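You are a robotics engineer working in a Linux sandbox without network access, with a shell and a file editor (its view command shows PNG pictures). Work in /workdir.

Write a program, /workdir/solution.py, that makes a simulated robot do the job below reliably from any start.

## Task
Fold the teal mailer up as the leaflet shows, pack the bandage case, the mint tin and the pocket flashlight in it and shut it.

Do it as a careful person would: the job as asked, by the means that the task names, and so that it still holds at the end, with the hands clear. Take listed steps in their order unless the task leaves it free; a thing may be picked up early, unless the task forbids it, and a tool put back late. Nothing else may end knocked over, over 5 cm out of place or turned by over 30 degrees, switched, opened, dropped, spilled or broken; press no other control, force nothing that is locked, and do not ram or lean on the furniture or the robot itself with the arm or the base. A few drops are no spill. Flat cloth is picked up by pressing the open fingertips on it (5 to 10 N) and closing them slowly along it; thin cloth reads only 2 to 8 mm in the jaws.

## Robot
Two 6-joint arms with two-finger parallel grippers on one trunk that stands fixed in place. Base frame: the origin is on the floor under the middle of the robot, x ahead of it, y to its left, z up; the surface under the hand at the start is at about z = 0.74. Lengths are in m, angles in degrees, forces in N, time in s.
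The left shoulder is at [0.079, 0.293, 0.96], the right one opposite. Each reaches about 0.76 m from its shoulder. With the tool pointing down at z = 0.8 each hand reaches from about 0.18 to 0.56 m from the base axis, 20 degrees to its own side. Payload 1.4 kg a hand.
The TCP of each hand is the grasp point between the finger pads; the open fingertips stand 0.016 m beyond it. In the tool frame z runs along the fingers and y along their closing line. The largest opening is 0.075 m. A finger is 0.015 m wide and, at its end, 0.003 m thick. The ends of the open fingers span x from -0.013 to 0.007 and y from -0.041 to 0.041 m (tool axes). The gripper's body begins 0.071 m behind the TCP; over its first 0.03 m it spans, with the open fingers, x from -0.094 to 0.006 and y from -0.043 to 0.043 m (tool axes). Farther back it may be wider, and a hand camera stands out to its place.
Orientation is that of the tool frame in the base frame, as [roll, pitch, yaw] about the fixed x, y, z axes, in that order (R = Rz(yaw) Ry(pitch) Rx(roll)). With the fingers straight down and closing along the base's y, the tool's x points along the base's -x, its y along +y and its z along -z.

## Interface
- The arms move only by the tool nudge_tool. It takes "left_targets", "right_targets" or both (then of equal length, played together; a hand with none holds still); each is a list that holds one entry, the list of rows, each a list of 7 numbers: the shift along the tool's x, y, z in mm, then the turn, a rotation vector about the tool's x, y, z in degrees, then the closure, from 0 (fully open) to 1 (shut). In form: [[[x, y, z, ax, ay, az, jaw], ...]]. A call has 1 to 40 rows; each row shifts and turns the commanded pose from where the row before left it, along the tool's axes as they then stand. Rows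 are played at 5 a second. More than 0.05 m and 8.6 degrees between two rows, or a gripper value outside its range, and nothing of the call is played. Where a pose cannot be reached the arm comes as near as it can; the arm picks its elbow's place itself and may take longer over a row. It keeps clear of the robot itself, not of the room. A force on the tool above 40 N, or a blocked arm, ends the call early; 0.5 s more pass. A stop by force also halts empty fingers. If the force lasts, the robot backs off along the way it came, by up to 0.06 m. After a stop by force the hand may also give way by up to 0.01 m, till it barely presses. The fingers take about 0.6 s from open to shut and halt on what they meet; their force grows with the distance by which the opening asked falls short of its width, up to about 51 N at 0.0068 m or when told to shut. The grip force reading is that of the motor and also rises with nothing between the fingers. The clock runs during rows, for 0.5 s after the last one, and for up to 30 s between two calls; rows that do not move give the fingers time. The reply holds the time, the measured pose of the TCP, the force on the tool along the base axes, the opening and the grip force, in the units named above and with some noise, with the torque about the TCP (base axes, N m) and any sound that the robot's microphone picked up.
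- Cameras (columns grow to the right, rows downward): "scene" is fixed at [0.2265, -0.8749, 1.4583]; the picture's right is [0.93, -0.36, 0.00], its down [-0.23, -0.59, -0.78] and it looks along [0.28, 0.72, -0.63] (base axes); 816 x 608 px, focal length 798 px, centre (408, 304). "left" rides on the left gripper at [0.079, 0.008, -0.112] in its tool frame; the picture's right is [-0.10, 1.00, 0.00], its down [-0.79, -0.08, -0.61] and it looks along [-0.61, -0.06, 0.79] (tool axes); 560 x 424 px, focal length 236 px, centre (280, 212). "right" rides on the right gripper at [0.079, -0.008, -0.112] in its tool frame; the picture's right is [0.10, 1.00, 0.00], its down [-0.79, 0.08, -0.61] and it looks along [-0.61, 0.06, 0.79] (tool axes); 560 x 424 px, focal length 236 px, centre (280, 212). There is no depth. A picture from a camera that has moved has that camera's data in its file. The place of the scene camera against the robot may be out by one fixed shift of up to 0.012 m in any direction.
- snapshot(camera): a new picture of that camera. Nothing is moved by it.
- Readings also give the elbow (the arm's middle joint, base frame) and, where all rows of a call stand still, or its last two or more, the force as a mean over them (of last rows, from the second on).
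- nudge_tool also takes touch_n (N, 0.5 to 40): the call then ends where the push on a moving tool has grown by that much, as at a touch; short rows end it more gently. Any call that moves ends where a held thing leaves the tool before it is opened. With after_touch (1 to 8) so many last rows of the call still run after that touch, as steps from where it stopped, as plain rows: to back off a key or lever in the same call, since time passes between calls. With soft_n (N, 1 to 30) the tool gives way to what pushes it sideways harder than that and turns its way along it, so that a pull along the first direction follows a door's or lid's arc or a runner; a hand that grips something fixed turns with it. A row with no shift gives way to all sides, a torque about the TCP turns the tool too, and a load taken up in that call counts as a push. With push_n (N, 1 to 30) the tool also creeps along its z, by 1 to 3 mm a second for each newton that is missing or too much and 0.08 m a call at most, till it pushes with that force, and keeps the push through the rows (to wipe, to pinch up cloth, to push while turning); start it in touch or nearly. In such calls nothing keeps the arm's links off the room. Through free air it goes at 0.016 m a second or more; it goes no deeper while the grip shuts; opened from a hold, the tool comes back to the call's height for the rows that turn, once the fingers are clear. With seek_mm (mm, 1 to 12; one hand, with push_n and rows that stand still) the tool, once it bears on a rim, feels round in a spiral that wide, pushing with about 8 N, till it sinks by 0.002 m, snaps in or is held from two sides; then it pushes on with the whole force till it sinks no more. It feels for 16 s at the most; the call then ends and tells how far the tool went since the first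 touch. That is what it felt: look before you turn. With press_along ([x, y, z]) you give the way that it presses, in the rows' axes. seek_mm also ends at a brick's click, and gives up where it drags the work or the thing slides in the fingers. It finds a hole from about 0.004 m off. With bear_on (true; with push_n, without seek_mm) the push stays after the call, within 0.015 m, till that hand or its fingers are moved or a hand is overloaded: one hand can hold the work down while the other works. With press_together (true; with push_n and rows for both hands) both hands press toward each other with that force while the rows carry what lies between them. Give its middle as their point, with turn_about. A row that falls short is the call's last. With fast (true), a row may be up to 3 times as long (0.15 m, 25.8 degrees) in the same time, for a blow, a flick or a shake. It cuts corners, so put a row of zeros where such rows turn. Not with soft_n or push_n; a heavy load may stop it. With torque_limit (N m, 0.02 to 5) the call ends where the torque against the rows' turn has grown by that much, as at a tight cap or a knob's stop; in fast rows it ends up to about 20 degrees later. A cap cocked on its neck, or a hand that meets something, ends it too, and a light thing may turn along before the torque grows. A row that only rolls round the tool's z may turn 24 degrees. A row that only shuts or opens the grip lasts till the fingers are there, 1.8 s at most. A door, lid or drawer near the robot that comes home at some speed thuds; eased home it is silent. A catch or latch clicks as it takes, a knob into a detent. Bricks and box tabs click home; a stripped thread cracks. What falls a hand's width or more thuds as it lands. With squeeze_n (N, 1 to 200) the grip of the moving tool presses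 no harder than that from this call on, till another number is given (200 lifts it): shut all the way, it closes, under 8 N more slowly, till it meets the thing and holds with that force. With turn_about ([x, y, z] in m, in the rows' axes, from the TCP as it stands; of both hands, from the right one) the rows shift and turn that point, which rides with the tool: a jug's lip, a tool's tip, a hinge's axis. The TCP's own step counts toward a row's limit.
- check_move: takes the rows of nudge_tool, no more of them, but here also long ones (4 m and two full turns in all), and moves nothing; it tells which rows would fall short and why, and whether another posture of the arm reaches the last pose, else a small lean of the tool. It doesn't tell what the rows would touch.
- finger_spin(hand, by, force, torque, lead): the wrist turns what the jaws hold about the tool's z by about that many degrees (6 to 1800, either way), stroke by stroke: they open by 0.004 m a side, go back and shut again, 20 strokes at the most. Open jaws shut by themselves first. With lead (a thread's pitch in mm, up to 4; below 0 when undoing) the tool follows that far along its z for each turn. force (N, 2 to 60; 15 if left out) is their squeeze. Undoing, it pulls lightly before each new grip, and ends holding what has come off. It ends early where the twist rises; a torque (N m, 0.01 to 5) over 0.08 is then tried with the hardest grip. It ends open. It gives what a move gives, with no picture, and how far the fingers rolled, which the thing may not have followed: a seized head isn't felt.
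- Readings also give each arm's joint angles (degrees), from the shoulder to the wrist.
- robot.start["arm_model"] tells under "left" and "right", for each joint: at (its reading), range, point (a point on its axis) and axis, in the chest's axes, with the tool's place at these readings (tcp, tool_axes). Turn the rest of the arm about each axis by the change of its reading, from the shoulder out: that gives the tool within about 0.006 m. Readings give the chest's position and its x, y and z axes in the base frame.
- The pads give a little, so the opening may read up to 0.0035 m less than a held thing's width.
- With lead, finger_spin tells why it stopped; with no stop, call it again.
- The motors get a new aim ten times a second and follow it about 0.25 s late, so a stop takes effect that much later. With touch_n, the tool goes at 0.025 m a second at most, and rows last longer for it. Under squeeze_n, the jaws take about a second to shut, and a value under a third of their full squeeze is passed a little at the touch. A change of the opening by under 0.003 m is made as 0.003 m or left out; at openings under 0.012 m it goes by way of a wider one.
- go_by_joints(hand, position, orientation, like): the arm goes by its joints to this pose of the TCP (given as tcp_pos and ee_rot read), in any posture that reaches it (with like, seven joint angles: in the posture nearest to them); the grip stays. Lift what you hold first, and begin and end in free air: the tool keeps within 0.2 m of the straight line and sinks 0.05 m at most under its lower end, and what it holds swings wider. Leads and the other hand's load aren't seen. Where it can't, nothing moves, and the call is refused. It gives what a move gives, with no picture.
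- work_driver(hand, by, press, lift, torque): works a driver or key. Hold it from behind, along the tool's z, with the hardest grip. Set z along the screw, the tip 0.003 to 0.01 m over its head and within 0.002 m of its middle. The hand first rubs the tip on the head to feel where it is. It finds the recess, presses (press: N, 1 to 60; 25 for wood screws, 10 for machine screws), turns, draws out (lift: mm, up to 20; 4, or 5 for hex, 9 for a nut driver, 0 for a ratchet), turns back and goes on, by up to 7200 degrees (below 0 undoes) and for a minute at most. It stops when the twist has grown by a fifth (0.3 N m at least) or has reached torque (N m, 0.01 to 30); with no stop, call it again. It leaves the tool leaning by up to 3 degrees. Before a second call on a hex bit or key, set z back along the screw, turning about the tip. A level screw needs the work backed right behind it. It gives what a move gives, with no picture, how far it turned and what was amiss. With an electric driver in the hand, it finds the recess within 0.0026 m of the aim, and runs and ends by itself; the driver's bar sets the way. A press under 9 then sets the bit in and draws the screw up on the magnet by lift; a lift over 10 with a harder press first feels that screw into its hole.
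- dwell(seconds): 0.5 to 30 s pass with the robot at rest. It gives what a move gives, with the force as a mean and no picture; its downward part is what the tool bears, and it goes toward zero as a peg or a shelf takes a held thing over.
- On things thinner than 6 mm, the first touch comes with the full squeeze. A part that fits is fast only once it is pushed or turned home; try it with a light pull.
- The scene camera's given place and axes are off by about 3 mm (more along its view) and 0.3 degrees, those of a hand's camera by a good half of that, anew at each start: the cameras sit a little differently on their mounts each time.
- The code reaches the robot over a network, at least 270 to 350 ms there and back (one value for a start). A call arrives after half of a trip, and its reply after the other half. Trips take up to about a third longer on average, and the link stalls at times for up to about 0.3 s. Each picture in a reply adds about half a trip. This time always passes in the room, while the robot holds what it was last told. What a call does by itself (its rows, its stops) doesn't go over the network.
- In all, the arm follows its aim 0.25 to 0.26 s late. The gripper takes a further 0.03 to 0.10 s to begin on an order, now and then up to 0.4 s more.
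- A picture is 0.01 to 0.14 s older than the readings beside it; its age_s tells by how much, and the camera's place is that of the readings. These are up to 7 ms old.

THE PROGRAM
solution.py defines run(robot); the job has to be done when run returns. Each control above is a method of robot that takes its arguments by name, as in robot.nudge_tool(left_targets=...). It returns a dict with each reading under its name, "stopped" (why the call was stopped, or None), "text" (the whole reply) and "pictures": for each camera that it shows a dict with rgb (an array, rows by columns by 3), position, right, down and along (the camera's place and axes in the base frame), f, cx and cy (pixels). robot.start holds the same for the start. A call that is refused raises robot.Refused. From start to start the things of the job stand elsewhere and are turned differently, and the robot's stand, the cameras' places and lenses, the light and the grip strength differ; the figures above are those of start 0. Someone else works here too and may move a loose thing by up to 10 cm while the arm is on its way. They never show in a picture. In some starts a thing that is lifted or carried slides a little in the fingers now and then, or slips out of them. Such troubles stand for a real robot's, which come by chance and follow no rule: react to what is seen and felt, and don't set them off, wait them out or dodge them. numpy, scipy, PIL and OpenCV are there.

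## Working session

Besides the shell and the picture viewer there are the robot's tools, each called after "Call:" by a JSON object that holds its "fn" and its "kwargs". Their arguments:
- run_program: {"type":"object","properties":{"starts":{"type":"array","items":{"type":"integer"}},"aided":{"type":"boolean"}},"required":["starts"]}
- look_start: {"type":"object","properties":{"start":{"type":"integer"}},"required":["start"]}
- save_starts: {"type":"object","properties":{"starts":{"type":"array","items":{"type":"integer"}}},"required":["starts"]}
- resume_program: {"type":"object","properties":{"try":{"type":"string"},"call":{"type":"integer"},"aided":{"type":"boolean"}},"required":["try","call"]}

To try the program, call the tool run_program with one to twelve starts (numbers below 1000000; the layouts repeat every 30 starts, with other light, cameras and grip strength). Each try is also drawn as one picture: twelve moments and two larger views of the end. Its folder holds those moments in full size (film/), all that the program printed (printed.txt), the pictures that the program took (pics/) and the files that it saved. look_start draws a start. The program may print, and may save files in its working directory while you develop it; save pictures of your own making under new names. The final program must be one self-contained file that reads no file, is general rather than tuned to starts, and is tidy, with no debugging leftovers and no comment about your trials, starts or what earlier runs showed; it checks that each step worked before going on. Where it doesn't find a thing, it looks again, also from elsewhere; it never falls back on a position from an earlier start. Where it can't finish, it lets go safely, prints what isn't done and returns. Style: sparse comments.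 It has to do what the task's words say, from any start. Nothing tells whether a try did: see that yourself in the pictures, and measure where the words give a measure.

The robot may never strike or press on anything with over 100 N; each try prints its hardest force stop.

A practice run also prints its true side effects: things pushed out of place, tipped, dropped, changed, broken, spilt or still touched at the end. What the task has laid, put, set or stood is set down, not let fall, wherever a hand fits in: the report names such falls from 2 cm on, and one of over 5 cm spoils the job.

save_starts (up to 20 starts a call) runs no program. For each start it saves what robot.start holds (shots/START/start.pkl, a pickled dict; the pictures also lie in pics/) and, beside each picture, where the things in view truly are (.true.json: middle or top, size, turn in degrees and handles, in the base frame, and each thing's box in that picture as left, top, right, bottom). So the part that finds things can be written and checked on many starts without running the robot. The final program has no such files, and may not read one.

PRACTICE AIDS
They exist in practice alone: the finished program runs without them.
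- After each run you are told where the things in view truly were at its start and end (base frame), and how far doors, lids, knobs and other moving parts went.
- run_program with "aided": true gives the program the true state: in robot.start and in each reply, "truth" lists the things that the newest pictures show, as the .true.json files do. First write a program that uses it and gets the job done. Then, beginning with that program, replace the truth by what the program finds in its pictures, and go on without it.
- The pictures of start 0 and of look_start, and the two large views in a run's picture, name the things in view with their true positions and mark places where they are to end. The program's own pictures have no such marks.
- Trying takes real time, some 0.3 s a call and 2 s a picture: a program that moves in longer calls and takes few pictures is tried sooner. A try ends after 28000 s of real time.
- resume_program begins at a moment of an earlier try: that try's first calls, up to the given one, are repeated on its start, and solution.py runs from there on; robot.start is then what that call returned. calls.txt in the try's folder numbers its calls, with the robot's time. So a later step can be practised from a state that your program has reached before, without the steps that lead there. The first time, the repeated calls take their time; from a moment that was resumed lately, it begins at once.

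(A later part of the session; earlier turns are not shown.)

```bash
cd /workdir && cat src/d_fold.py
```

```text
CLOSING_POSE=V(405,20,-90);WING_POSE={'left':V(422,10,-86),'right':V(418,0,-102)}
def lean(forward=0,inward=0):
    """Direction of the fingers, tipped toward the lid and toward the box's middle."""
    return unit([-np.tan(np.radians(inward)),np.tan(np.radians(forward)),-1])
def turned(a): return V(-sind(a),cosd(a),0)
def swung(a): return V(-sind(a),cosd(a))
HINGE=V(61.5,72.3)
def lid_corner(a): return HINGE+119.4*swung(a)
def on_tuck(lid,tuck,off=0): return lid_corner(lid)+44*swung(lid+tuck)+(CARD/2+off)*swung(lid+tuck-90)
class Flap:
    """A flat panel as one finger raises it, in the plane square to its crease."""
    def __init__(s,bot,h,crease,outward,length,plate,skew,stiffness):
        s.bot,s.h,s.length,s.plate,s.skew,s.stiffness=bot,h,length,plate,V(*skew),stiffness
        s.crease,s.outward=V(*crease,0),V(*outward,0)
    def at(s,r,z,F=(0,0),tilt=.22,jaw=0,swing=0):
        return s.bot.at(s.h,s.crease+s.outward*r+UP*z,s.skew-UP-s.outward*tilt,turned(s.plate+swing),jaw,s.outward,s.outward*F[0]+UP*F[1])
    def finger(s):
        d=s.bot.tip_in_box(s.h)*V(SIDE[s.h],1,1)-s.crease;d=V(d@s.outward,d[2]);return norm(d),heading(d)
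class Folder(Bot):
    """The folds. Each is written for the right hand, in the box's frame."""
    def park(s,*hands):
        ways={}
        for h in hands or HANDS:
            rest=Goal((330,s.box()[1]-230*SIDE[h],TABLE+180),Rz(20*SIDE[h])@DOWN,1);now=s.goal(h).slack()
            ways[h]=[now.but(UP*max(0,TABLE+130-now.p[2])),rest.but(jaw=now.jaw),rest]
        s.move(ways,step=45)
    def hold(s,h,x,y,force,plate=20,forward=5,inward=25):
        def over(z,F=0): return s.at(h,(x,y,CARD+z),lean(forward,inward),turned(plate),F=-F*UP)
        s.held[h]=over(0,force);s.move({h:[over(88),over(10),over(0),s.held[h]]})
    def release(s,h,up=90):
        now=s.goal(h).slack();s.held.pop(h,None);return [now,now.but(UP*up)]
    def work(s,h,way,**options):
        """One hand works while the other, pressing the card down, takes up half of its sideways push."""
        if OTHER[h] not in s.held: return s.move({h:way},**options)
        held=s.held[OTHER[h]];working,holding=[],[]
        for goal in way:
            F=goal.F*V(1,1,0);line=unit((held.tip()-goal.tip())*V(1,1,0))
            if F@line>.75*norm(F)>0: F=F+.7*(line*(F@F)/(F@line)-F)
            working.append(goal.but(F=F+goal.F*UP));holding.append(held.but(F=held.F*UP-F/2))
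        s.move({h:working,OTHER[h]:holding},**options)
    def follow(s,h,way,gain=.15,tolerance=7,**options):
        """Along a way on which the card resists, making up for the lag as it shows."""
        extra=np.zeros(3)
        for i in range(0,len(way),2):
            part=way[i:i+2]
            for _ in range(3):
                s.work(h,[goal.but(F=goal.F+extra) for goal in part],hold=1,**options);lag=s.lag(h);part=part[-1:]
                s.log('  follow',s.tip_in_box(h),lag@Rz(s.box()[2]),s.opening(h),s.ang())
                extra=extra*.8+gain*lag;extra*=min(1,4/(norm(extra)+1e-9))
                if norm(lag)<tolerance: break
            if norm(lag)>22: raise Trouble('the card is stuck')
    def lift(s,flap,top=65,thrust=(6,6,4.5,2.7,2.7,2.7),rock=0):
        """Press a finger pad against the panel's edge and take it up by friction."""
        h,L,P=flap.h,flap.length,flap.at;push=thrust[0]
        def on_edge(a): return P(*(ray(a)*(L-2)-V(0,1)),ray(a+90)*(flap.stiffness+.5)*min(a/12,1)-ray(a)*np.interp(a,(0,15,30,50,65,80),thrust),.22-rock*max(0,a-10)/70)
        s.move({h:[P(L+8,80)]},step=45)
        for _ in range(4):
            s.move({h:[P(L+8,12)]});s.glance(h);s.move({h:[P(L+7,5)]});s.settle(h,2.5)
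            s.work(h,[P(L+7,0),P(L+7,0,(0,-5)),P(L+7,0,(0,-5)),P(L,0,(-push,-5))],step=4,hold=2);r,a=flap.finger();s.log('  push',V(r-L,a),s.ang())
            if r>L-14:
                s.work(h,[P(L,0,(-push,-2))]+[on_edge(a) for a in(0,2,4,6,9,12,16,21,27,34,42,50,58,66,74,82) if a<=top+1],step=50,hold=1);r,a=flap.finger();s.log('  lift',V(r-L,a),s.ang())
            raised=r>L-14 and top/2<a<top+24;clear=ray(a*.45)*L+V(10,12)
            s.work(h,[s.goal(h).slack(),P(*clear) if raised else P(L+12,12)]+[P(clear[0],L+70)]*bool(raised and top>70));s.doubt('box',(3,3,1.5))
            if raised: return
        raise Trouble('a panel could not be lifted')
    def sweep(s,flap,rest,flat,press,swing=0):
        """Reach under a raised panel and lay it over flat, so that it springs back to upright."""
        h,L,P,k=flap.h,flap.length,flap.at,flap.stiffness;r=L-19;angles=[a for a in(80,94,108,126,144,162) if a<flat-10];rest=min(rest,55);depth=min(19,L*sind(rest)-3)
        def under(u,load=1):
            a=rest+(66-rest)*u;F=ray(a+90)*1.15*min(1,.3+4*u)-ray(a)*(1.25-u)
            return P(*(ray(a)*(L-3)-ray(66)*(depth+(16-depth)*u*u)),F*k*load,.45,.45)
        def over(a,f=1): return P(*(ray(a)*r+V(0,(a-90)/45*CARD)),ray(a+90)*f*k*(1.1+a/250),.45-max(0,a-90)/300,.45,swing*np.clip((a-90)/45,0,1))
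        def outside(z,gap=8): return P(L*cosd(rest)+gap,z,tilt=.45,jaw=.45)
        s.move({h:[outside(110,20),outside(L*sind(rest)+8,12)]},step=45);s.glance(h);s.move({h:[outside(max(4,L*sind(rest)-17))]})
        s.work(h,[under(0,0),under(0)]+[under(u) for u in np.arange(1,11)/10],step=15,hold=1);s.log('  under',V(*flap.finger()),s.lag(h),s.ang())
        down=over(flat).but(F=unit(over(flat).F)*press).but((over(flat).tip()-P(0,0).tip())*press/200)
        s.work(h,[over(a) for a in angles]+[down],step=15,hold=3);s.log('  flat',V(*flap.finger()),s.ang())
        s.work(h,[over(a,(a-90)/120) for a in(162,144,126,108)]+[P(0,r,tilt=.45,jaw=.45),P(20,L+25,tilt=.45,jaw=.45)],step=25);s.doubt('box',(3,3,1.5))
    def pry(s):
        """One fingertip holds the base down; the other, in the notch, squeezes the front wall's edge and turns it up."""
        def P(wall,tilt,gap,F=0,share=1,out=(0,0),jaw=None):
            edge=V(-61.5,CARD/2)+V(-cosd(wall),sind(wall))*61.8-V(sind(wall),cosd(wall))*CARD/2+out
            goal=s.at(h,(0,*edge),(0,-sind(wall+tilt),-cosd(wall+tilt)),(-1,0,0),1-gap/75,(0,-1,0))
            return Goal(goal.p,goal.R,jaw or goal.jaw,-F*UP,goal.point*V(1,2*share-1,1))
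        def near(*out,F=0): return P(0,-6,75,F,out=out)
        h='left' if s.box()[1]>15 else 'right';top=max([21]+[a for a in range(24,43,3) if s.margin(h,P(a,-2,60))>2])
        s.move({h:[near(-4,90),near(-4,14)]},step=45);s.glance(h);s.move({h:[near(-6,7)]});s.settle(h,1.5,3);s.peek(h,'scene')
        s.move({h:[near(-6,1),near(-4,0,F=3),near(-2,0,F=8)]},step=4,hold=1);s.peek(h,'scene')
        rock=[P(0,8*u-6,75-30*u,8+8*min(1,2*u),1-u) for u in np.arange(1,11).repeat(2)/10]
        s.move({h:rock+[P(3,-2,50,16,-.2,jaw=.5),P(6,-2,55,16,-.25,jaw=.5)]},hold=1,squeeze_n=9);gap=s.opening(h)+2;s.log('  pry',gap,s.lag(h),s.ang());s.peek(h,'scene')
        if gap<44: raise Trouble('missed the edge of the front wall')
        s.move({h:[P(a,-2,gap,16,-.25,jaw=.5) for a in range(9,top+1,3)]},hold=1);s.log('  pried',top,s.opening(h),s.lag(h),s.ang())
        if s.opening(h)<42: raise Trouble('the front wall slipped')
        free=P(top,-2,gap,4,0).but(jaw=0);s.move({h:[free,free,free.slack(),free.slack().but(UP*30),P(10,0,75,out=(0,70))]},squeeze_n=50)
        s.doubt('front',2,.58*(top-12));s.doubt('box',(6,3,1.5));s.park(h);s.look(*CAMERAS,creases=['front'])
    def fold_front(s):
        if s.angle('front')<6: s.pry()
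        s.check('pried');s.hold('left',5,37,17,plate=55,inward=36,forward=-8)
        s.sweep(Flap(s,'right',(42,-61.5),(0,-1),70.5,90,(-.3,0,0),3.5),s.angle('front'),165,25,25);s.move({'left':s.release('left')});s.doubt('front',5,90)
        for h in HANDS: s.doubt(h+' front ear',8,-40)
    def fold_back_ear(s,h):
        flap=Flap(s,h,(99.8,92),(1,0),58.2,0,(0,.15,0),1.2);s.hold(OTHER[h],45,35,15)
        if s.angle(h+' back ear')<12: s.lift(flap);s.doubt(h+' back ear',6,30)
        s.sweep(flap,s.angle(h+' back ear'),180,6);s.move({OTHER[h]:s.release(OTHER[h])});s.doubt(h+' back ear',5,92)
    def fold_front_ear(s,h):
        """Pinch the standing ear and roll the wrist until it lies against the front wall."""
        ear=h+' front ear';s.hold(OTHER[h],45,10,12,inward=28)
        def P(b,v=50,jaw=1,wall=None):
            a=wall or min(s.angle('front'),88 if b>0 else 99);up,inward=V(0,-cosd(a),sind(a)),V(0,sind(a),cosd(a))
            def along(b): return V(cosd(b),0,0)+inward*sind(b)
            return s.at(h,V(99.8,-61.5,CARD/2)+up*v+along(b)*37,-up,along(max(b,10)),jaw)
        s.move({h:[P(s.angle(ear),130,.2),P(s.angle(ear),90,.2)]},step=45);s.glance(h,ear);b=s.angle(ear);first=max(b,8)
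        s.move({h:[P(b,85,.2),P(b,52,.2),P((b+first-8)/2,50,.6),P(first,50,.7),P(first)]},hold=2,squeeze_n=200);s.log('  pinched',s.opening(h),s.ang())
        s.move({h:[P(b) for b in np.arange(176,first,-8)[::-1]]},turn=8.2,hold=1);s.log('  swept',s.opening(h),s.ang())
        s.move({h:[P(b) for b in range(160,87,-8)]+[P(88,wall=93),P(88,wall=93),P(88,wall=89),P(88,50,.7,89),P(88,110,.7,89)]},turn=8.2)
        s.move({OTHER[h]:s.release(OTHER[h])});s.doubt(ear,5,90);s.doubt('front',3);s.doubt('box',(3,3,1.5))
    def curl_side(s,h):
        """Lift the side strip by its end, with a thrust that bends the last crease and spares the top one."""
        s.hold(OTHER[h],10,5,15);s.lift(Flap(s,h,(177,5),(1,0),74,0,(0,.2,0),1.9),82,(7,10,11,9,6,4.5),.4)
        s.move({OTHER[h]:s.release(OTHER[h])});s.doubt(h+' top',1.5,2);s.doubt(h+' inner',12,34);s.doubt(h+' outer',3)
    def on_ear(s,h,wall,lag,ear,jaw=1,out=0,F=(0,0,0)):
        """The fingers on both faces of a back ear, with the tool's tilt lag degrees behind the back wall's."""
        v=V(0,cosd(wall),sind(wall));u=V(cosd(ear),0,0)+V(0,-sind(wall),cosd(wall))*sind(ear);d=u*cosd(lag)+v*sind(lag)
        return s.at(h,V(99.8,61.5,CARD/2)+v*np.interp(lag,(0,50),(34,37))+u*np.interp(lag,(0,50),(27,35))+d*out,-d,v,jaw,F=F)
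    def take_ear(s,h,lag):
        def P(jaw,out=0,lag=lag): return s.on_ear(h,s.angle('back'),lag,s.angle(h+' back ear'),jaw,out)
        near=P(.42,38,lag-4).but(UP*24);s.move({h:[near.but(UP*50),near]},step=40);s.glance(h)
        s.move({h:[P(.42,35),P(.42)]});s.settle(h);s.move({h:[P(1)]},hold=3,squeeze_n=200);s.log('  pinch',s.lag(h),s.opening(h),s.ang())
        if not 1<s.opening(h)<4.5: raise Trouble('missed the ear')
    def leave_ear(s,h):
        now=s.goal(h).slack();s.held.pop(h,None)
        s.move({h:[now,now.but(jaw=.55),now.but(jaw=.55),now.but(UP*12-20*now.R[:,2],.55),now.but(UP*45-30*now.R[:,2],.55)]});s.doubt(h+' back ear',2)
    def swing_back(s,h,lag,top,ear):
        walls,ears=np.linspace(s.angle('back'),top,7),np.interp(range(7),(0,3),(s.angle(h+' back ear'),ear))
        s.move({h:[s.on_ear(h,wall,lag,e,F=-3*UP) for wall,e in zip(walls,ears)]},hold=1,turn=5,carrying=True);s.log('  swung',s.lag(h),s.ang())
        s.x[AT['box'][:2]]-=s.lag(h)[:2];s.doubt('box',(3,3,2));s.doubt('back',3,top);s.doubt(h+' back ear',3,ear)
    def slide(s,target,grips):
        """Slide the box to a pose by what the hands hold; grips gives their goals at the box's present pose."""
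        start,shift,ways=s.box(),-s.off(target),[]
        for u in np.linspace(0,1,5): s.x[AT['box']]=start+shift*u;ways.append(grips())
        s.move({h:[goals[h] for goals in ways] for h in ways[0]},step=20,turn=4,hold=1);s.doubt('box',(5,5,3))
    def raise_back(s):
        """The hands take turns at the back ears; the left one ends holding the wall upright."""
        if s.angle('back')<38: s.take_ear('left',-7);s.swing_back('left',-7,50,76);s.take_ear('right',45);s.leave_ear('left')
        else: s.take_ear('right',45)
        s.swing_back('right',45,92,s.angle('right back ear'));s.take_ear('left',50)
        s.slide(CLOSING_POSE,lambda:{h:s.on_ear(h,s.angle('back'),lag,s.angle(h+' back ear'),F=-2*UP) for h,lag in zip(HANDS,(50,45))});s.leave_ear('right')
        s.hold_back(85)
    def hold_back(s,wall):
        s.held['left']=s.on_ear('left',wall,50,s.angle('left back ear'),F=-9*UP);s.move({'left':[s.held['left']]},hold=1);s.doubt('back',2,wall+1)
    def roll_way(s,h):
        """One finger raises the side strip and leads its end over the ears and down inside; the other backs the wall."""
        a0,bend0=s.angle(h+' outer'),s.angle(h+' top')+s.angle(h+' inner')
        def P(p,tilt,gap,F=(0,0)): return s.at(h,(p[0],18,p[1]),(-sind(tilt)*cosd(40),sind(40),-cosd(tilt)*cosd(40)),(0,1,0),1-gap/75,(-1,0,0),(F[0],0,F[1]))
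        def between(p,q,F): return P(p,-heading(q-p),norm(q-p),F)
        def face(a,bend,r): return V(103.2,CARD/2)+76*ray(a)+r*ray(a+bend)-3*ray(a+bend+90)
        edge,low=face(a0,bend0,74),face(a0,62,30)
        way=[P((200,150),20,10),P(edge+(25,60),35,8),P(edge+(22,10),45,8),P((max(edge[0],low[0])+10,low[1]),45,8)]
        for u in np.linspace(0,1,9):
            a,bend=a0+(90-a0)*u,62+8*u;p,F=face(a,bend,30+6*u),ray(a+bend+75)*(2+1.5*u)
            way.append(P(p,45,8+50*min(1,1.5*u),F) if u<1 else between(p,V(105,60),F))
        for a,r,z in((178,38,57),(195,42,48),(210,45,40),(225,46,33),(240,46,29),(255,46,27)):
            way.append(between(V(99,73+3*(a<200))+ray(a)*r-ray(a+90)*3,V(104.5,z),(-3,-3.5*(a<245))))
        return way
    def roll_side(s,h):
        s.move({h:[s.goal(h).but(UP*50)]+s.roll_way(h)[:2]},step=40);s.glance(h);way=s.roll_way(h)
        s.move({h:way[2:4]},step=20);s.work(h,way[4:],step=12,hold=1);s.log('  in',s.lag(h),s.opening(h),s.ang())
    def seat(s,h):
        """Pinch the rolled wall and press it down with the palm until both tabs click."""
        def P(z,gap,F=0): return s.at(h,(100,-36,z),lean(40),(0,1,0),1-gap/75,F=-F*UP,depth=-71)
        s.clicks=0;F=14;s.move({h:[P(92,0)]},hold=3,squeeze_n=9);s.move({h:[P(79,0,F)]},hold=3)
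        for push,gap,squeeze in((22,0,9),(25,16,6),(25,0,25),(27,14,6),(27,0,25),(29,14,6),(29,16,6)):
            if s.clicks>=2: break
            F=min(F+push-s.force(h)[2],26);s.move({h:[P(79,gap,F)]},hold=4,squeeze_n=squeeze);s.log('  seat',gap,F,s.tip_in_box(h),s.opening(h),s.force(h),s.ang())
        if s.clicks<2: raise Trouble('the tabs did not click')
        s.held[h]=P(76,0,10);s.move({h:[s.held[h]]},squeeze_n=25);s.doubt('front',1.5,87)
        for crease in('outer','top','inner','front ear','back ear'): s.doubt(f'{h} {crease}',1,90)
    def leave_wall(s,h):
        now=s.goal(h).slack();s.held.pop(h,None);free=now.but(jaw=.55)
        return [now,now,free,free,free.but(Rz(s.box()[2])@V(0,-.15,1)*(TABLE+125-free.p[2]))]
    def close_sides(s):
        s.raise_back();s.check('raised');s.roll_side('right');s.hold_back(90);s.check('rolled');s.seat('right');s.leave_ear('left');s.check('right');s.roll_side('left');s.seat('left')
        s.move({h:[s.goal(h).but(jaw=.55)]*2+[goal.but(jaw=.55) for goal in s.leave_wall(h)[2:]] for h in HANDS})
        s.doubt('back',1,89.5);s.doubt('front',1,89.5);s.doubt('box',(4,4,2))
    def on_wall(s,h,jaw=1,up=0,F=(0,0,0)): return s.at(h,(100,-27,56+up),lean(42),(0,1,0),jaw,F=F)
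    def take_wall(s,h):
        s.move({h:[s.on_wall(h,.5,110),s.on_wall(h,.5,60)]},step=45);s.glance(h)
        s.move({h:[s.on_wall(h,.5,35),s.on_wall(h,.5)]});s.settle(h,2.5);s.move({h:[s.on_wall(h)]},hold=2,squeeze_n=40);s.log('  wall',s.opening(h),s.lag(h),s.ang())
        if not 5<s.opening(h)<16: raise Trouble('missed the side wall')
    def carry(s,h,target):
        """Slide the box by the wall that the hand holds."""
        start=s.box();shift=-s.off(target);pull=V(*shift[:2],0)@Rz(start[2]);pull*=V(SIDE[h],1,1)*2/(norm(pull)+5);way=[]
        for u in np.linspace(0,1,5): s.x[AT['box']]=start+shift*u;way.append(s.on_wall(h,F=pull*(u<1)))
        s.move({h:way},step=20,turn=4,hold=1);s.doubt('box',(6,6,3));s.look('scene',h)
        s.held[h]=s.on_wall(h,F=-10*UP);s.move({h:[s.held[h]]})
    def lid_angle(s): return s.angle('lid')+s.angle('back')-90
    def wing_way(s,h):
        """A level hand pushes the wing round and pinches it flat against the lid."""
        Y=61.5-53*sind(s.lid_angle())
        def P(x,y,gap,F=(0,0),z=125): return s.at(h,(x,y,z),(-cosd(20),0,-sind(20)),UP,1-gap/75,(0,-1,0),(*F,0))
        def behind(b):
            normal,load,ahead=ray(90-b),min(1,b/15),max(0,cosd(b));p=V(92.2,Y-9*load*ahead)+45*ray(-b)+normal*(1.3+3*ahead)
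            return P(*p,np.interp(b,(0,60),(12,55)) if b<110 else Y+np.interp(b,(110,140),(8,1.3))-p[1],-normal*V(3,3*(b<100))*load)
        come=[P(180,Y+22,12,z=180),P(155,Y+22,12),P(137,Y+16,12),behind(0)]
        leave=[behind(150),behind(135),P(72,Y-45,56),P(150,Y-45,56),P(175,Y-45,56,z=190)]
        return come,[behind(b) for b in range(15,166,15)]+[P(48,Y-3.7,0)],leave
    def fold_wing(s,h):
        g=OTHER[h];s.take_wall(g);s.carry(g,WING_POSE[h])
        s.move({h:[s.goal(h).but(UP*30),s.wing_way(h)[0][0]]},step=45);s.glance(h);come,push,leave=s.wing_way(h)
        s.move({h:come[1:]});s.follow(h,push[:8],step=15)
        s.work(h,push[8:],hold=3,step=15,squeeze_n=30);s.log('  flat',s.opening(h),s.ang());s.work(h,leave);s.doubt(h+' wing',4,92);s.doubt('lid',4)
        s.park(h);s.move({g:s.leave_wall(g)})
    def crease_tuck(s,h):
        """Pinch the tuck and swing it forward; then the upper finger pushes it on, toward the lid's crease."""
        def P(lid,tuck,jaw=1,out=0,tilt=None,load=0,finger=None):
            along=swung(lid+tuck if tilt is None else tilt);tip=lid_corner(lid)+44*swung(lid+tuck)+out*along
            return s.at(h,(35,*tip),(0,*-along),(-1,0,0),jaw,finger,V(0,1.2,-4.4)*load)
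        def near(out): return P(s.lid_angle(),s.angle('tuck'),.3,out,max(30,s.lid_angle()+s.angle('tuck')))
        s.move({h:[s.goal(h).but(UP*40),near(50).but(Rz(s.box()[2])@V(130*SIDE[h],-60,0)),near(50)]},step=45);s.glance(h,'lid','tuck')
        s.move({h:[near(25),near(0)]});s.settle(h,2.5)
        lid,tuck=s.lid_angle(),s.angle('tuck');bend=max(0,30-lid-tuck);start=V(lid+.2*bend,tuck+.8*bend)
        s.move({h:[P(*start,.75),P(*start)]},hold=3,squeeze_n=200);s.log('  pinch',s.opening(h),s.ang())
        if not 1<s.opening(h)<4.5: raise Trouble('missed the tuck')
        s.move({h:[P(*a,load=min(.7,i/4)) for i,a in enumerate(np.linspace(start,(4,82),7))]},hold=1,turn=6);s.log('  swung',s.lag(h),s.opening(h),s.ang())
        def push(tuck,load=1,jaw=.45,out=0): return P(4,tuck,jaw,out,84,load,UP)
        s.move({h:[push(82,.9,.85),push(84,1,.7),push(90)]},hold=1);s.log('  open',s.lag(h),s.ang())
        s.follow(h,[push(tuck) for tuck in(97,104,110,116)],step=12)
        s.move({h:[push(105,.6),push(80,.2),push(50,0),push(50,0,out=50)]},step=15);s.doubt('tuck',6,58);s.doubt('lid',5,0);s.doubt('box',(4,4,2))
    def on_lid(s,h,p,tilt,gap,F=(0,0),finger=-1): return s.at(h,(10,*p),lean(tilt),(-1,0,0),1-gap/75,(0,finger,0),(0,*F))
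    def take_lid(s,h):
        """One finger bends the tuck under and brings the lid forward; the other closes lightly on the lid."""
        def P(lid,tuck,gap=75,load=0,off=0):
            p=on_tuck(lid,tuck,off);F=np.linalg.solve([(-z,y) for y,z in(p-lid_corner(lid),p-HINGE)],(200,170))
            return s.on_lid(h,p,np.interp(p[1],(150,205),(14,30)),gap,F*load)
        def above(off): return P(s.lid_angle(),s.angle('tuck'),off=off)
        s.move({h:[above(45).but(Rz(s.box()[2])@V(150*SIDE[h],-40,0)),above(45)]},step=45);s.glance(h,'lid','tuck')
        lid,tuck=s.lid_angle(),s.angle('tuck');s.move({h:[above(45),above(8)]})
        s.follow(h,[P(lid+(26-lid)*u*u,tuck+(112-tuck)*u,np.interp(u,(.7,1),(75,54)),u**.7) for u in np.arange(1,7)/6],step=12,tolerance=5)
        s.move({h:[P(26,112,44,.6).but(jaw=1)]},hold=5,squeeze_n=4);s.log('  lid',s.tip_in_box(h),s.opening(h),s.ang());s.doubt('tuck',5,60)
        if not 28<s.opening(h)<53: raise Trouble('missed the lid')
    def shut_lid(s,h):
        """Swing the lid down, let the tuck out against the inside of the front wall, and press the lid home."""
        s.take_lid(h);far=on_tuck(26,112)+(s.opening(h)+44)/2*ray(14)-HINGE
        def P(lid,tilt,gap,F,up=0): return s.on_lid(h,HINGE+norm(far)*ray(heading(far)+lid-26)+V(0,up),tilt,gap,F,1)
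        for lid in(36,46,54,59,63,67,71):
            s.move({h:[P(lid,lid-12,s.opening(h),(.5,-2.5)).but(jaw=1)]},turn=5,carrying=True);s.log('  down',s.lag(h),s.opening(h),s.ang())
            if heading(s.tip_in_box(h)[1:]-HINGE)-heading(far)+26>65.5: break
        gap=s.opening(h);s.move({h:[P(67,tilt,gap+more,(0,-3)) for tilt,more in((44,4),(32,8),(16,14))]},turn=5,squeeze_n=20);s.log('  out',s.tip_in_box(h),s.lag(h),s.opening(h),s.ang())
        s.move({h:[P(lid,14,75,(0,-F)) for lid,F in((70,4),(80,6),(90,8),(90,12))]},step=6,hold=4);s.log('  home',s.tip_in_box(h),s.force(h),s.ang())
        s.move({h:[P(90,14,75,(0,0),up) for up in(0,80)]});s.doubt('lid',2,90);s.doubt('tuck',1,90);s.doubt('box',(5,5,3))
    def glance(s,h,*creases):
        before=s.box();s.look('scene',h,creases=creases)
        if s.held and norm((s.box()-before)*V(1,1,2))>30: raise Trouble('the box has moved')
```

```bash
cd /workdir && cat src/e_items.py src/f_job.py src/dbg.py; cat tmp/rs tmp/sum tmp/lg
```

```text
SLOTS={'mint tin':-50,'bandage case':7,'pocket flashlight':57}
FINGER=np.array([(6,0,16),(-4,2.5,16),(-25,6,-8),(6,6,-8),(-50,13,-30),(6,13,-30),(-94,21,-52),(-44,24,-60),(6,24,-60)])
BODY=np.vstack([grid((-94,-44,6),(-43,0,43),(-95,-71)),grid((-80,-10),(-32,32),(-200,-140)),grid((40,76,100),(-18,18),(-133,-109))])
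def hand_points(goal):
    finger=FINGER+V(0,(1-goal.jaw)*37.5,0);return np.vstack([BODY,finger,finger*V(1,-1,1)])@goal.R.T+goal.p
def nearest(A,B): return np.linalg.norm(A[:,None]-B,axis=-1).min(initial=999)
def level(a): return V(*ray(a),0)
def item_points(item,pose): return posed(border(rectangle(ITEMS[item][1]/2,ITEMS[item][2]/2,ITEM_HEIGHT),14)[0],pose)
class Grip:
    """A hold on an item: the fingers lean along it by tilt and across it by slant; turn is from its long side."""
    def __init__(s,turn,tilt,slant=0): s.turn,s.tilt,s.slant=turn,tilt,slant
    def at(s,pose,up=0,jaw=1,press=0,slant=None):
        ahead=level(pose[2]+s.turn);slant=s.slant if slant is None else slant
        along=(ahead*sind(s.tilt)-UP*cosd(s.tilt))*cosd(slant)+np.cross(UP,ahead)*sind(slant)
        return aim(posed((0,0,up),pose)-6*ahead,along,ahead,jaw,F=-press*UP)
class Packer(Folder):
    """Finding, moving and packing the items."""
    def leaflet_gap(s,X):
        Q=(X-posed((0,0,0),s.leaflet))@Rz(s.leaflet[2]);x,y,z=np.moveaxis(Q,-1,0)
        d=np.stack([-x,x-424,z*cosd(60)-y*sind(60),y-160])
        return (np.linalg.norm(np.maximum(d,0),axis=0)+np.minimum(d.max(0),0)).min(-1)
    def room(s,h,goal,item=None):
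        """The least of a goal's margins: to the joints' limits, the robot, the table, the leaflet, the box and the items."""
        P=hand_points(goal)
        card=card_points(s.angles());things=[posed(card[card[:,2]>8],s.box())]+[item_points(*other) for other in s.items.items() if other[0]!=item]
        return min(2*s.margin(h,goal)-4,np.minimum(np.maximum(P[:,0]-166,P[:,2]-872),P[:,0]-130).min(),P[:len(BODY),2].min()-TABLE-8,s.leaflet_gap(P)-20,nearest(P,np.vstack(things))-14)
    def hand_for(s,item): return 'left' if s.items[item][1]>s.box()[1] else 'right'
    def best_grip(s,h,item,packing):
        pose=s.items[item];turns=(0,180) if packing or ITEMS[item][1]>62 else (0,90,180,270)
        grips=[Grip(turn,tilt,slant) for turn in turns for tilt in((26,) if packing else(-25,-10,10,26,42)) for slant in(0,-12,12)]
        def score(grip):
            room=min(s.room(h,grip.at(pose,up,0),item) for up in(0,105 if packing else 55))
            return min(room,20)-abs(grip.slant)/2-abs(grip.tilt-15)/10-grip.turn%180/30 if room>0 else -99
        score,grip=max(((score(grip),grip) for grip in grips),key=lambda pair:pair[0])
        return grip if score>-99 else None
    def spot_items(s,views,names):
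        """Note where the views show the items; returns those that none shows well."""
        missing=[]
        for item in names:
            pose,score=find_item(views,item);s.log('  item',item,pose,float(score),s.item_error(item,pose))
            if score>.72: s.items[item]=pose
            else: missing.append(item)
        return missing
    def lookout(s,h,x=300,y=290,yaw=0): return Goal((x,-y*SIDE[h],TABLE+240),Rz(yaw*SIDE[h])@DOWN,1)
    def hunt(s,names):
        """Look for items from one place after another."""
        for place in((300,290,0),(330,380,25),(330,200,-35),(270,420,-20),(400,300,0),(300,130,0),(260,330,60)):
            if not names: return
            s.move({h:[s.goal(h).slack().but(UP*max(0,TABLE+200-s.goal(h).p[2])),s.lookout(h,*place)] for h in HANDS},step=45)
            names=s.spot_items(s.look(*CAMERAS),names)
        if names: raise Trouble('cannot find the '+' or the '.join(names))
    def travel(s,h,goal,height,**options):
        now=s.goal(h).slack();top=TABLE+height
        s.move({h:[now.but(UP*max(0,top-now.tip()[2])),goal.but(UP*max(0,top-goal.tip()[2])),goal]},step=40,**options)
    def sight(s,h,item,hover):
        """Bring the hand over an item and look again until it lies where it is expected."""
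        for _ in range(4):
            before=s.items[item];s.travel(h,hover(),120);views=s.look(h);pose,score=find_item(views,item);s.log('  sight',item,pose,float(score),s.item_error(item,pose))
            if score<.55: s.hunt([item]);continue
            pose[2]=before[2]+wrap(pose[2]-before[2],180);s.items[item]=pose
            if norm(pose-before)<22: return
        raise Trouble(f'cannot get a good look at the {item}')
    def pick(s,h,item,packing):
        def hover():
            s.grip=s.best_grip(h,item,packing)
            if s.grip is None: raise Trouble(f'no grip on the {item}')
            return s.grip.at(s.items[item],55,0)
        s.sight(h,item,hover);grip,pose=s.grip,s.items[item];width=ITEMS[item][1 if grip.turn%180 else 2];jaw=max(0,1-(width+26)/75)
        s.move({h:[grip.at(pose,25,jaw)]});s.settle(h,2.5);s.move({h:[grip.at(pose,6,jaw),grip.at(pose,0,jaw,2)]},step=10,hold=1);s.log('  down',grip.__dict__,s.lag(h),s.force(h))
        if s.lag(h)[2]<-11: raise Trouble(f'a finger stands on the {item}')
        s.move({h:[grip.at(pose,0,1-width/75,1),grip.at(pose)]},hold=2,squeeze_n=22)
        s.move({h:[grip.at(pose,12),grip.at(pose,28)]},step=12);s.log('  picked',s.opening(h),s.lag(h),s.item_error(item,pose))
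        if not 12<s.opening(h)<width+8: raise Trouble(f'missed the {item}')
        return grip
    def put(s,h,item,grip,pose,slant=None,floor=0):
        def P(up,jaw=1,press=0): return grip.at(pose,floor+up,jaw,press,slant)
        width=s.opening(h)
        if width<12: raise Trouble(f'lost the {item}')
        s.move({h:[P(24)]},step=20);s.settle(h,2,3);s.move({h:[P(8),P(0,press=3)]},step=8,hold=1);s.log('  put',s.lag(h),s.force(h),s.opening(h))
        if s.lag(h)[2]<-34: s.move({h:[P(105)]});raise Trouble(f'the {item} caught on something')
        jaw=1-(width+9)/75;s.move({h:[P(0,jaw,1),P(0,jaw),P(0,jaw),P(20,jaw)]},step=10);s.move({h:[P(110,jaw)]});s.items[item]=V(*pose)
    def pull(s,h,item):
        """Draw an item that is out of reach nearer with the fingertips."""
        base=s.chain[h].points[0]
        def P(up,tilt,roll,back=0,F=(0,0,0)):
            ahead=level(heading(s.items[item][:2]-base[:2]));plate=ahead*cosd(tilt)+UP*sind(tilt)
            plate=plate*cosd(roll)+np.cross(UP,ahead)*sind(roll)
            return aim(posed((0,0,ITEM_HEIGHT+up),s.items[item])-ahead*(back+6),ahead*sind(tilt)-UP*cosd(tilt),plate,F=F)
        def stance():
            for option in grid(range(10,76,5),(0,-60,60,-90,90)):
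                if min(s.room(h,P(up,*option),item) for up in(-4,30))>2: return option
            raise Trouble(f'cannot reach the {item}')
        s.sight(h,item,lambda:P(30,*stance(),back=25).but(jaw=0));option=stance();ahead=unit(V(*s.items[item][:2]-base[:2],0))
        back=np.clip(norm(s.items[item][:2]-base[:2])-430,-120,170);F=-5*UP-2.5*ahead*np.sign(back);s.log('  pull',option,back)
        s.move({h:[P(25,*option),P(12,*option)]});s.settle(h,2.5)
        s.move({h:[P(0,*option),P(0,*option,F=-5*UP),P(0,*option,5*np.sign(back),F),P(0,*option,back,F),P(0,*option,back),P(50,*option,back)]},step=12)
        s.items[item]=s.items[item]-V(*ahead[:2]*back,0)
    def free_spot(s,h,item,busy):
        spots=grid(np.arange(340,560,15),np.arange(150,545,15)*-SIDE[h],[TABLE]);out=spots-s.chain[h].points[0]
        gaps=[np.linalg.norm(spots[:,None]-busy,axis=-1).min(1)-25-ITEMS[item][1]/2,s.leaflet_gap(spots[:,None])-110,490-np.hypot(*out[:,:2].T)]
        gaps+=[np.hypot(*(spots[:,:2]-pose[:2]).T)-100 for other,pose in s.items.items() if other!=item]
        i=(np.minimum(np.min(gaps,0),10)-np.hypot(*(spots[:,:2]-s.items[item][:2]).T)/25).argmax()
        return V(*spots[i,:2],heading(out[i]))
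    def shift(s,item,busy):
        """Move an item to a free place where it is easy to pick up."""
        h=s.hand_for(item)
        if s.best_grip(h,item,False) is None: s.pull(h,item);s.sight(h,item,lambda:Grip(0,26).at((*s.items[item][:2],0),70,0));return
        grip=s.pick(h,item,False);spot=s.free_spot(h,item,busy)-V(0,0,grip.turn);s.log('  spot',spot)
        s.move({h:[grip.at(spot,30)]},step=25);s.put(h,item,grip,spot)
    def in_box(s,item): return (np.abs((s.items[item]-s.box())*V(1,1,0)@Rz(s.box()[2]))[:2]<(93,59)).all()
    def pack(s,item):
        h=s.hand_for(item);grip=s.pick(h,item,True);slant=9*np.sign(-SLOTS[item])*(abs(SLOTS[item])>30)
        def slot(x=SLOTS[item],y=2): return V(*posed((x,y,0),s.box())[:2],s.box()[2]+90-grip.turn)
        s.move({h:[grip.at(s.items[item],105),grip.at(slot(235*SIDE[h],-15),105,slant=0),grip.at(slot(y=-8),100,slant=slant)]},step=25)
        s.glance(h);s.move({h:[grip.at(slot(),80,slant=slant)]});s.put(h,item,grip,slot(),slant,CARD)
FOOTPRINT=np.c_[np.vstack([edge[0][::3] for edge in EDGES.values()]),np.zeros(sum(len(edge[0][::3]) for edge in EDGES.values()))]
SIDE_WORK=np.array([(x*side,y,z) for side in(-1,1) for x,y,z in((245,92,0),(262,178,70),(205,178,70),(338,5,0),(355,100,70),(295,5,0),(205,92,0))])
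FRONT_WORK=np.array([(35,-170,0),(35,-215,0)])
PRESS_POINTS=np.array([(140,0,0),(-140,0,0),(0,-100,0),(0,180,0),(*(125,95),0),(-125,95,0),(125,-95,0),(-125,-95,0),(120,195,0),(-120,195,0),(60,-100,0),(-60,-100,0)],float)
class Job(Packer):
    def survey(s):
        """Find the blank, the leaflet and the items."""
        s.items={};s.doubt('box',0,(420,0,0))
        for place in((300,290,0),(330,200,25),(300,380,-10)):
            s.move({h:[s.lookout(h,*place)] for h in HANDS},step=45);views=[s.view(name) for name in CAMERAS]
            if s.search(views,(260,320,180),(20,20,8)).max()<.5: continue
            s.refine(views,(30,20,12,8,5,3,3));s.show(views)
            s.leaflet,scores=seek(views,'print',leaflet_shape(),(720,-200,-90),(324,324,50),(12,12,5));s.log('leaflet',s.leaflet,scores*100)
            if scores.max()>.4: break
        else: raise Trouble('cannot find the mailer and its leaflet')
        s.edge=table_edge(views);missing=s.spot_items(views,list(ITEMS));s.locate_leaflet();s.hunt(missing)
    def locate_leaflet(s):
        middle=posed((140,40,0),s.leaflet);h='left' if middle[1]>0 else 'right';tip=V(350,-150*SIDE[h],TABLE+230);ahead=level(heading(middle-tip))
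        s.move({h:[aim(tip,ahead*.6-UP,ahead,0)]},step=45)
        fits=[seek([view],'print',leaflet_shape(),s.leaflet,(96,96,16),(8,8,4)) for view in s.look('scene',h)]
        s.leaflet=max(fits,key=lambda fit:fit[1][0])[0];s.log('leaflet',*[x for fit in fits for x in(fit[0],fit[1]*100)])
    def choose_poses(s):
        """Where the front wall is folded and where the rest: near the middle, but clear of the leaflet."""
        def best(poses,ideal,shape):
            return min(poses,key=lambda p:norm((p-ideal)*V(1,1,5))+8*max(0,26-s.leaflet_gap(posed(shape,p))))
        x=max(420,s.edge+153);s.front_pose=best(grid([x],range(0,151,10),range(-96,-73,2)),V(x,0,-90),FOOTPRINT)
        s.side_pose=best(grid(range(355,386,10),range(0,111,10),(-94,-90,-86)),V(385,0,-90),np.vstack([FOOTPRINT,SIDE_WORK]));s.log('poses',s.edge,s.front_pose,s.side_pose)
    def route(s,start,target):
        """Poses from start to target, bowed so that the blank keeps off the leaflet and within reach."""
        shift=V(*(target-start)[:2],wrap(target[2]-start[2]));u=np.linspace(0,1,max(5,int(abs(shift[2])/7)))[:,None]
        def cost(route):
            gaps=np.array([s.leaflet_gap(posed(FOOTPRINT,pose)) for pose in route])
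            return np.sum(np.maximum(0,24-gaps)**2+np.maximum(0,abs(route[:,0]-400)-60)**2/9)/len(route)
        routes=[(start+shift*u+V(*bow,0)*np.sin(np.pi*u),norm(bow)) for bow in grid(range(-120,61,20),range(-60,121,20))]
        return min(routes,key=lambda pair:cost(pair[0])+pair[1]/8)[0]
    def press_point(s,h,tip,F=(0,0,0)):
        out=tip-s.chain[h].points[0];tilt=np.interp(norm(out[:2]),(430,570),(0,.65))
        return aim(tip,level(heading(out))*tilt+V(0,.17*SIDE[h],-1),level(20*SIDE[h]),F=F)
    def stroke(s,route):
        """Both hands press on the blank and slide it along a part of a route."""
        points=PRESS_POINTS[(PRESS_POINTS[:,1]>-60)|(s.angle('front')<10)]
        tracks=np.array([posed(points+UP*CARD,pose) for pose in route]).swapaxes(0,1)
        def margin(pair):
            left,right=tracks[list(pair)];reach=max(np.hypot(*(t-s.chain[h].points[0])[:,:2].T).max() for h,t in zip(HANDS,(left,right)))
            return min((left-right)[:,1].min()-170,min(left[:,0].min(),right[:,0].min())-s.edge-25,570-reach,40)+10*(pair==(1,0))
        pair=max(np.ndindex(len(points),len(points)),key=margin);s.log('  stroke',pair,margin(pair),route[0],route[-1]);tracks=dict(zip(HANDS,tracks[list(pair)]))
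        before=s.box();s.move({h:[s.goal(h).but(UP*max(0,TABLE+110-s.goal(h).p[2])),s.press_point(h,t[0]+UP*90)] for h,t in tracks.items()},step=45);s.look(*HANDS)
        if norm(s.box()-before)>15: return
        s.move({h:[s.press_point(h,t[0]+UP*18),s.press_point(h,t[0]),s.press_point(h,t[0],-5*UP)] for h,t in tracks.items()},step=20)
        s.move({h:[s.press_point(h,tip,3.3*v/(norm(v)+.5)-5*UP) for tip,v in zip(t,np.gradient(t,axis=0))] for h,t in tracks.items()},step=15,turn=4)
        s.log('  slid',*[s.lag(h) for h in HANDS]);s.move({h:[s.press_point(h,t[-1]+UP*up) for up in(0,20,90)] for h,t in tracks.items()},step=20)
        s.doubt('box',(10,10,4),route[-1]);s.look(*CAMERAS)
    def drag(s,target,tolerance=(7,9,3)):
        for _ in range(9):
            if (abs(s.off(target))<tolerance).all(): return
            route=s.route(s.box(),target);turn=abs(route[-1,2]-route[0,2])
            s.stroke(route[:int(np.ceil(len(route)/np.ceil(turn/45+.01)))])
        raise Trouble('cannot slide the blank into place')
    def busy(s):
        """Points of the table that the blank or the fingers will pass over."""
        poses=[*s.route(s.box(),s.front_pose),*s.route(s.front_pose,s.side_pose)]
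        wings=[(side*155+70*cosd(a),61+70*sind(a),0) for side in(-1,1) for a in range(0,360,30)]
        places=[posed(FOOTPRINT[::2],pose) for pose in poses]+[posed(FRONT_WORK,s.front_pose),posed(np.vstack([SIDE_WORK[SIDE_WORK[:,2]==0],wings]),s.side_pose)]
        return np.vstack(places)
    def in_the_way(s,item,busy):
        return nearest(item_points(item,s.items[item])*V(1,1,0),busy*V(1,1,0))<20 or s.best_grip(s.hand_for(item),item,True) is None
    def withdraw(s):
        """Take the load off, let go and back away along the fingers."""
        s.held={}
        for h in HANDS:
            try:
                s.resync(h,s.goal(h).jaw);now=s.goal(h);free=now.but(jaw=max(0,1-(s.opening(h)+22)/75))
                s.move({h:[now,free,free,free]})
                if now.p[2]<TABLE+200: s.move({h:[free.but(50*unit(UP-now.R[:,2]))]},step=15)
            except Trouble: continue
    def achieve(s,what,step,done,creases=(),tries=3):
        """Do a step, look at the result, and do it again until it shows."""
        for _ in range(tries):
            if done(): return
            s.check(what)
            try: step()
            except Trouble as trouble: s.log('TROUBLE',str(trouble)[:50],s.ang());s.withdraw()
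            s.park();s.views=s.look(*CAMERAS,creases=creases)
        if not done(): raise Trouble(f'could not {what}')
    def clear_table(s):
        busy=s.busy()
        for item in sorted(ITEMS,key=lambda item:s.items[item][0]):
            def step():
                try: s.shift(item,busy)
                except Trouble: s.withdraw();s.hunt([item]);raise
            s.achieve(f'move the {item} aside',step,lambda:not s.in_the_way(item,busy),tries=5)
    def fold_at(s,pose,creases,step,least,watch=()):
        def placed_step(): s.drag(pose,(12,14,5) if pose is s.front_pose else (22,22,7));step()
        s.achieve(f'fold the {creases[0]}',placed_step,lambda:sum(map(s.angle,creases))>least,(*creases,*watch),4)
    def pack_item(s,item):
        def step():
            try: s.pack(item)
            except Trouble: s.withdraw();s.hunt([item]);raise
        s.achieve(f'pack the {item}',step,lambda:s.in_box(item),tries=4)
    def steps(s):
        yield 'find the things',s.survey
        yield 'choose a place to work',s.choose_poses
        yield 'clear the place',s.clear_table
        yield 'place the blank',lambda:s.achieve('place the blank',lambda:s.drag(s.front_pose),lambda:(abs(s.off(s.front_pose))<(7,9,3)).all())
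        yield 'fold the front wall',lambda:s.fold_at(s.front_pose,['front'],s.fold_front,85,[h+' front ear' for h in HANDS])
        yield 'shift the blank',lambda:s.achieve('shift the blank',lambda:s.drag(s.side_pose),lambda:(abs(s.off(s.side_pose))<(7,9,3)).all())
        for h in HANDS: yield f'fold the {h} front ear',lambda:s.fold_at(s.side_pose,[h+' front ear'],lambda:s.fold_front_ear(h),72)
        for h in HANDS: yield f'fold the {h} back ear',lambda:s.fold_at(s.side_pose,[h+' back ear'],lambda:s.fold_back_ear(h),72)
        for h in HANDS: yield f'curl the {h} side',lambda:s.fold_at(s.side_pose,[h+' top',h+' inner'],lambda:s.curl_side(h),15)
        yield 'close the sides',lambda:s.achieve('close the sides',s.close_sides,lambda:s.angle('left outer')>80,tries=1)
        for item in SLOTS: yield f'pack the {item}',lambda:s.pack_item(item)
        for h in HANDS: yield f'fold the {h} wing',lambda:s.achieve(f'fold the {h} wing',lambda:s.fold_wing(h),lambda:s.angle(h+' wing')>75,(h+' wing',))
        yield 'fold the tuck',lambda:s.achieve('fold the tuck',lambda:s.crease_tuck('left'),lambda:s.angle('tuck')>45,('lid','tuck'))
        yield 'shut the lid',lambda:s.achieve('shut the lid',lambda:s.shut_lid('left'),lambda:s.angle('lid')>80,('lid','tuck'),tries=1)
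def run(robot):
    job=Job(robot);steps=job.steps()
    for name,step in steps:
        try: step()
        except Trouble as trouble:
            job.withdraw();print(f'Stopped: {trouble}. Not done:',', '.join([name]+[later for later,_ in steps]));return
    print('The mailer is folded, packed and shut.')
import pickle,inspect
class Debug:
    """mixin: logs, truth comparison, checkpoints"""
    T=None
    def __init__(s,robot,ck=None):
        s.calls=0;s.T={};s.fresh={};s.told={};s.said={};s.warned=-1;s.file=open('log.txt','a')
        if ck: s.__dict__.update(pickle.load(open(ck,'rb')));s.robot=robot;s.last=robot.start;s.truth(robot.start)
        else: s.truth(robot.start);super().__init__(robot)
    def truth(s,r):
        if r.get('truth') is not None: s.fresh={t['name'].replace('teal mailer ',''):t for t in r['truth']};s.T.update(s.fresh)
    def log(s,*a): print(*['('+','.join(f'{v:.0f}' for v in x.ravel())+')' if isinstance(x,np.ndarray) else float(f'{x:.3g}') if isinstance(x,float) else x for x in a],file=s.file,flush=True)
    def call(s,control,**kw):
        r=super().call(control,**kw);s.calls+=1;s.truth(r)
        if r.get('stopped'): s.log('STOP',s.calls,r['stopped'][11:75])
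        for k,v in r.items():
            if 'left_tcp_pos' in r and k not in('stopped','text','time_s','truth','pictures','arm_model','taken','stops so far') and not k.startswith(('left_','right_','chest','stopped')) and 'joints allow' not in k: s.log('EXTRA',s.calls,k[:60],str(v)[:160])
        return r
    def log_limit(s,h,q,g):
        c=s.chain[h]
        if (c.margin(q)<1 or q[2]<27) and s.warned!=s.calls: s.warned=s.calls;s.log('LIMIT',s.calls,h,q,g.tip())
    def ang(s):
        ab=lambda n:''.join(w[0] for w in n.split()).upper()
        m=s.T.get('teal mailer')
        if not m: return ''
        new={ab(n):t['now'] for n,t in sorted(s.fresh.items()) if 'now' in t and abs(t['now']-s.told.get(ab(n),0))>2.5};s.told.update(new)
        e=V(m['centre'][0]*1000,m['centre'][1]*1000,m['yaw'])-s.box();e[2]=wrap(e[2])
        return "| T{:+.0f},{:+.0f},{:+.0f}".format(*e)+(f" t{m['tilt']}" if m['tilt'] else '')+''.join(f" {k}={v:.0f}" for k,v in new.items())
    def show(s,views):
        tag=inspect.stack()[2].function;ims=[]
        for v in views:
            im=np.clip(v.image*130,0,255).astype(np.uint8)
            for u in outline(v,s.from_box(v,s.x),s.angles())[2]: cv2.circle(im,tuple(np.round(u*8).astype(int).tolist()),8,(255,0,0),-1,cv2.LINE_AA,3)
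            ims.append(cv2.resize(im,None,fx=424/v.h,fy=424/v.h))
        cv2.imwrite(f'v{s.calls:03d}_{tag}.png',np.hstack(ims)[...,::-1])
        ab=lambda n:''.join(w[0] for w in n.split()) if ' ' in n else n
        new={k:v for k,v in s.angles().items() if abs(v-s.said.get(k,0))>2.5};s.said.update(new)
        s.log('look',s.calls,tag,f'{s.stray(views)*100:.1f}%',s.box(),' '.join(f'{ab(k)}={v:.0f}' for k,v in new.items()),s.ang())
    def check(s,name):
        d={k:v for k,v in s.__dict__.items() if k not in('robot','file','last') and not callable(v)}
        pickle.dump(d,open(f'ck_{s.calls:03d}.pkl','wb'));s.log('CK',s.calls,name,f"{s.last['time_s']:.0f}s")
    def item_error(s,item,pose):
        t=s.fresh.get(item)
        if t is None or pose is None: return ''
        e=V(t['centre'][0]*1000,t['centre'][1]*1000,t['yaw'])-pose;e[2]=wrap(e[2],180)
        return 'T{:+.0f},{:+.0f},{:+.0f} z{:.0f}'.format(*e,t['centre'][2]*1000-748)+(f" tilt{t['tilt']}" if t['tilt'] else '')
    def peek(s,*names):
        if not getattr(s,'peeking',0): return
        views=[s.view(n) for n in names];ims=[cv2.resize(np.clip(v.image*130,0,255).astype(np.uint8),None,fx=424/v.h,fy=424/v.h) for v in views]
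        cv2.imwrite(f'p{s.calls:03d}.png',np.hstack(ims)[...,::-1]);s.log('peek',s.calls,*[x for h in names if h in HANDS for x in(s.tip_in_box(h),s.force(h),s.opening(h))],s.ang())
#!/bin/bash
# [PRE='python stmts on s'] rs run call first [last]  -> solution.py that resumes; rs alone -> whole run
cd /workdir; python3 tmp/build.py
if [ -z "$1" ]; then a="Dev(robot)";b="${2:+None,'$2'}"; else d=$(ls -d /workdir/runs/$1*|tail -1); a="Dev(robot,'$d/ck_$(printf %03d $2).pkl')";b="'$3'${4:+,'$4'}"; fi
printf "import sys; sys.path.insert(0,'/workdir/dev')\nfrom sol import *\ndef run(robot):\n    s=$a\n    ${PRE:-pass}\n    s.go($b)\n" > solution.py
#!/bin/bash
for d in $(ls -d /workdir/runs/*|tail -${1:-1}); do echo "#### $(basename $d)"; awk '/^==/{st=$0; sub(/ cpu.*/,"",st); pr=0} /^CK/{ if($0 !~ /END|GAVE/){k=$3" "$4" "$5" "$6" "$7; sub(/ [0-9]+s.*/,"",k); if(k==last && k !~ /move the/) print "  again: "$0; last=k} } /TROUBLE|^STOP|GAVE UP|END|Error|Traceback|^could|^cannot|short|out of reach/{ if(!pr){print st; pr=1}; print "  " substr($0,1,150)}' $d/log.txt; done
#!/bin/bash
d=$(ls -d /workdir/runs/${2:-}*|tail -1); cat $d/log.txt | cut -c1-260 | sed -E '/settle/d' | sed -E "$1"
```

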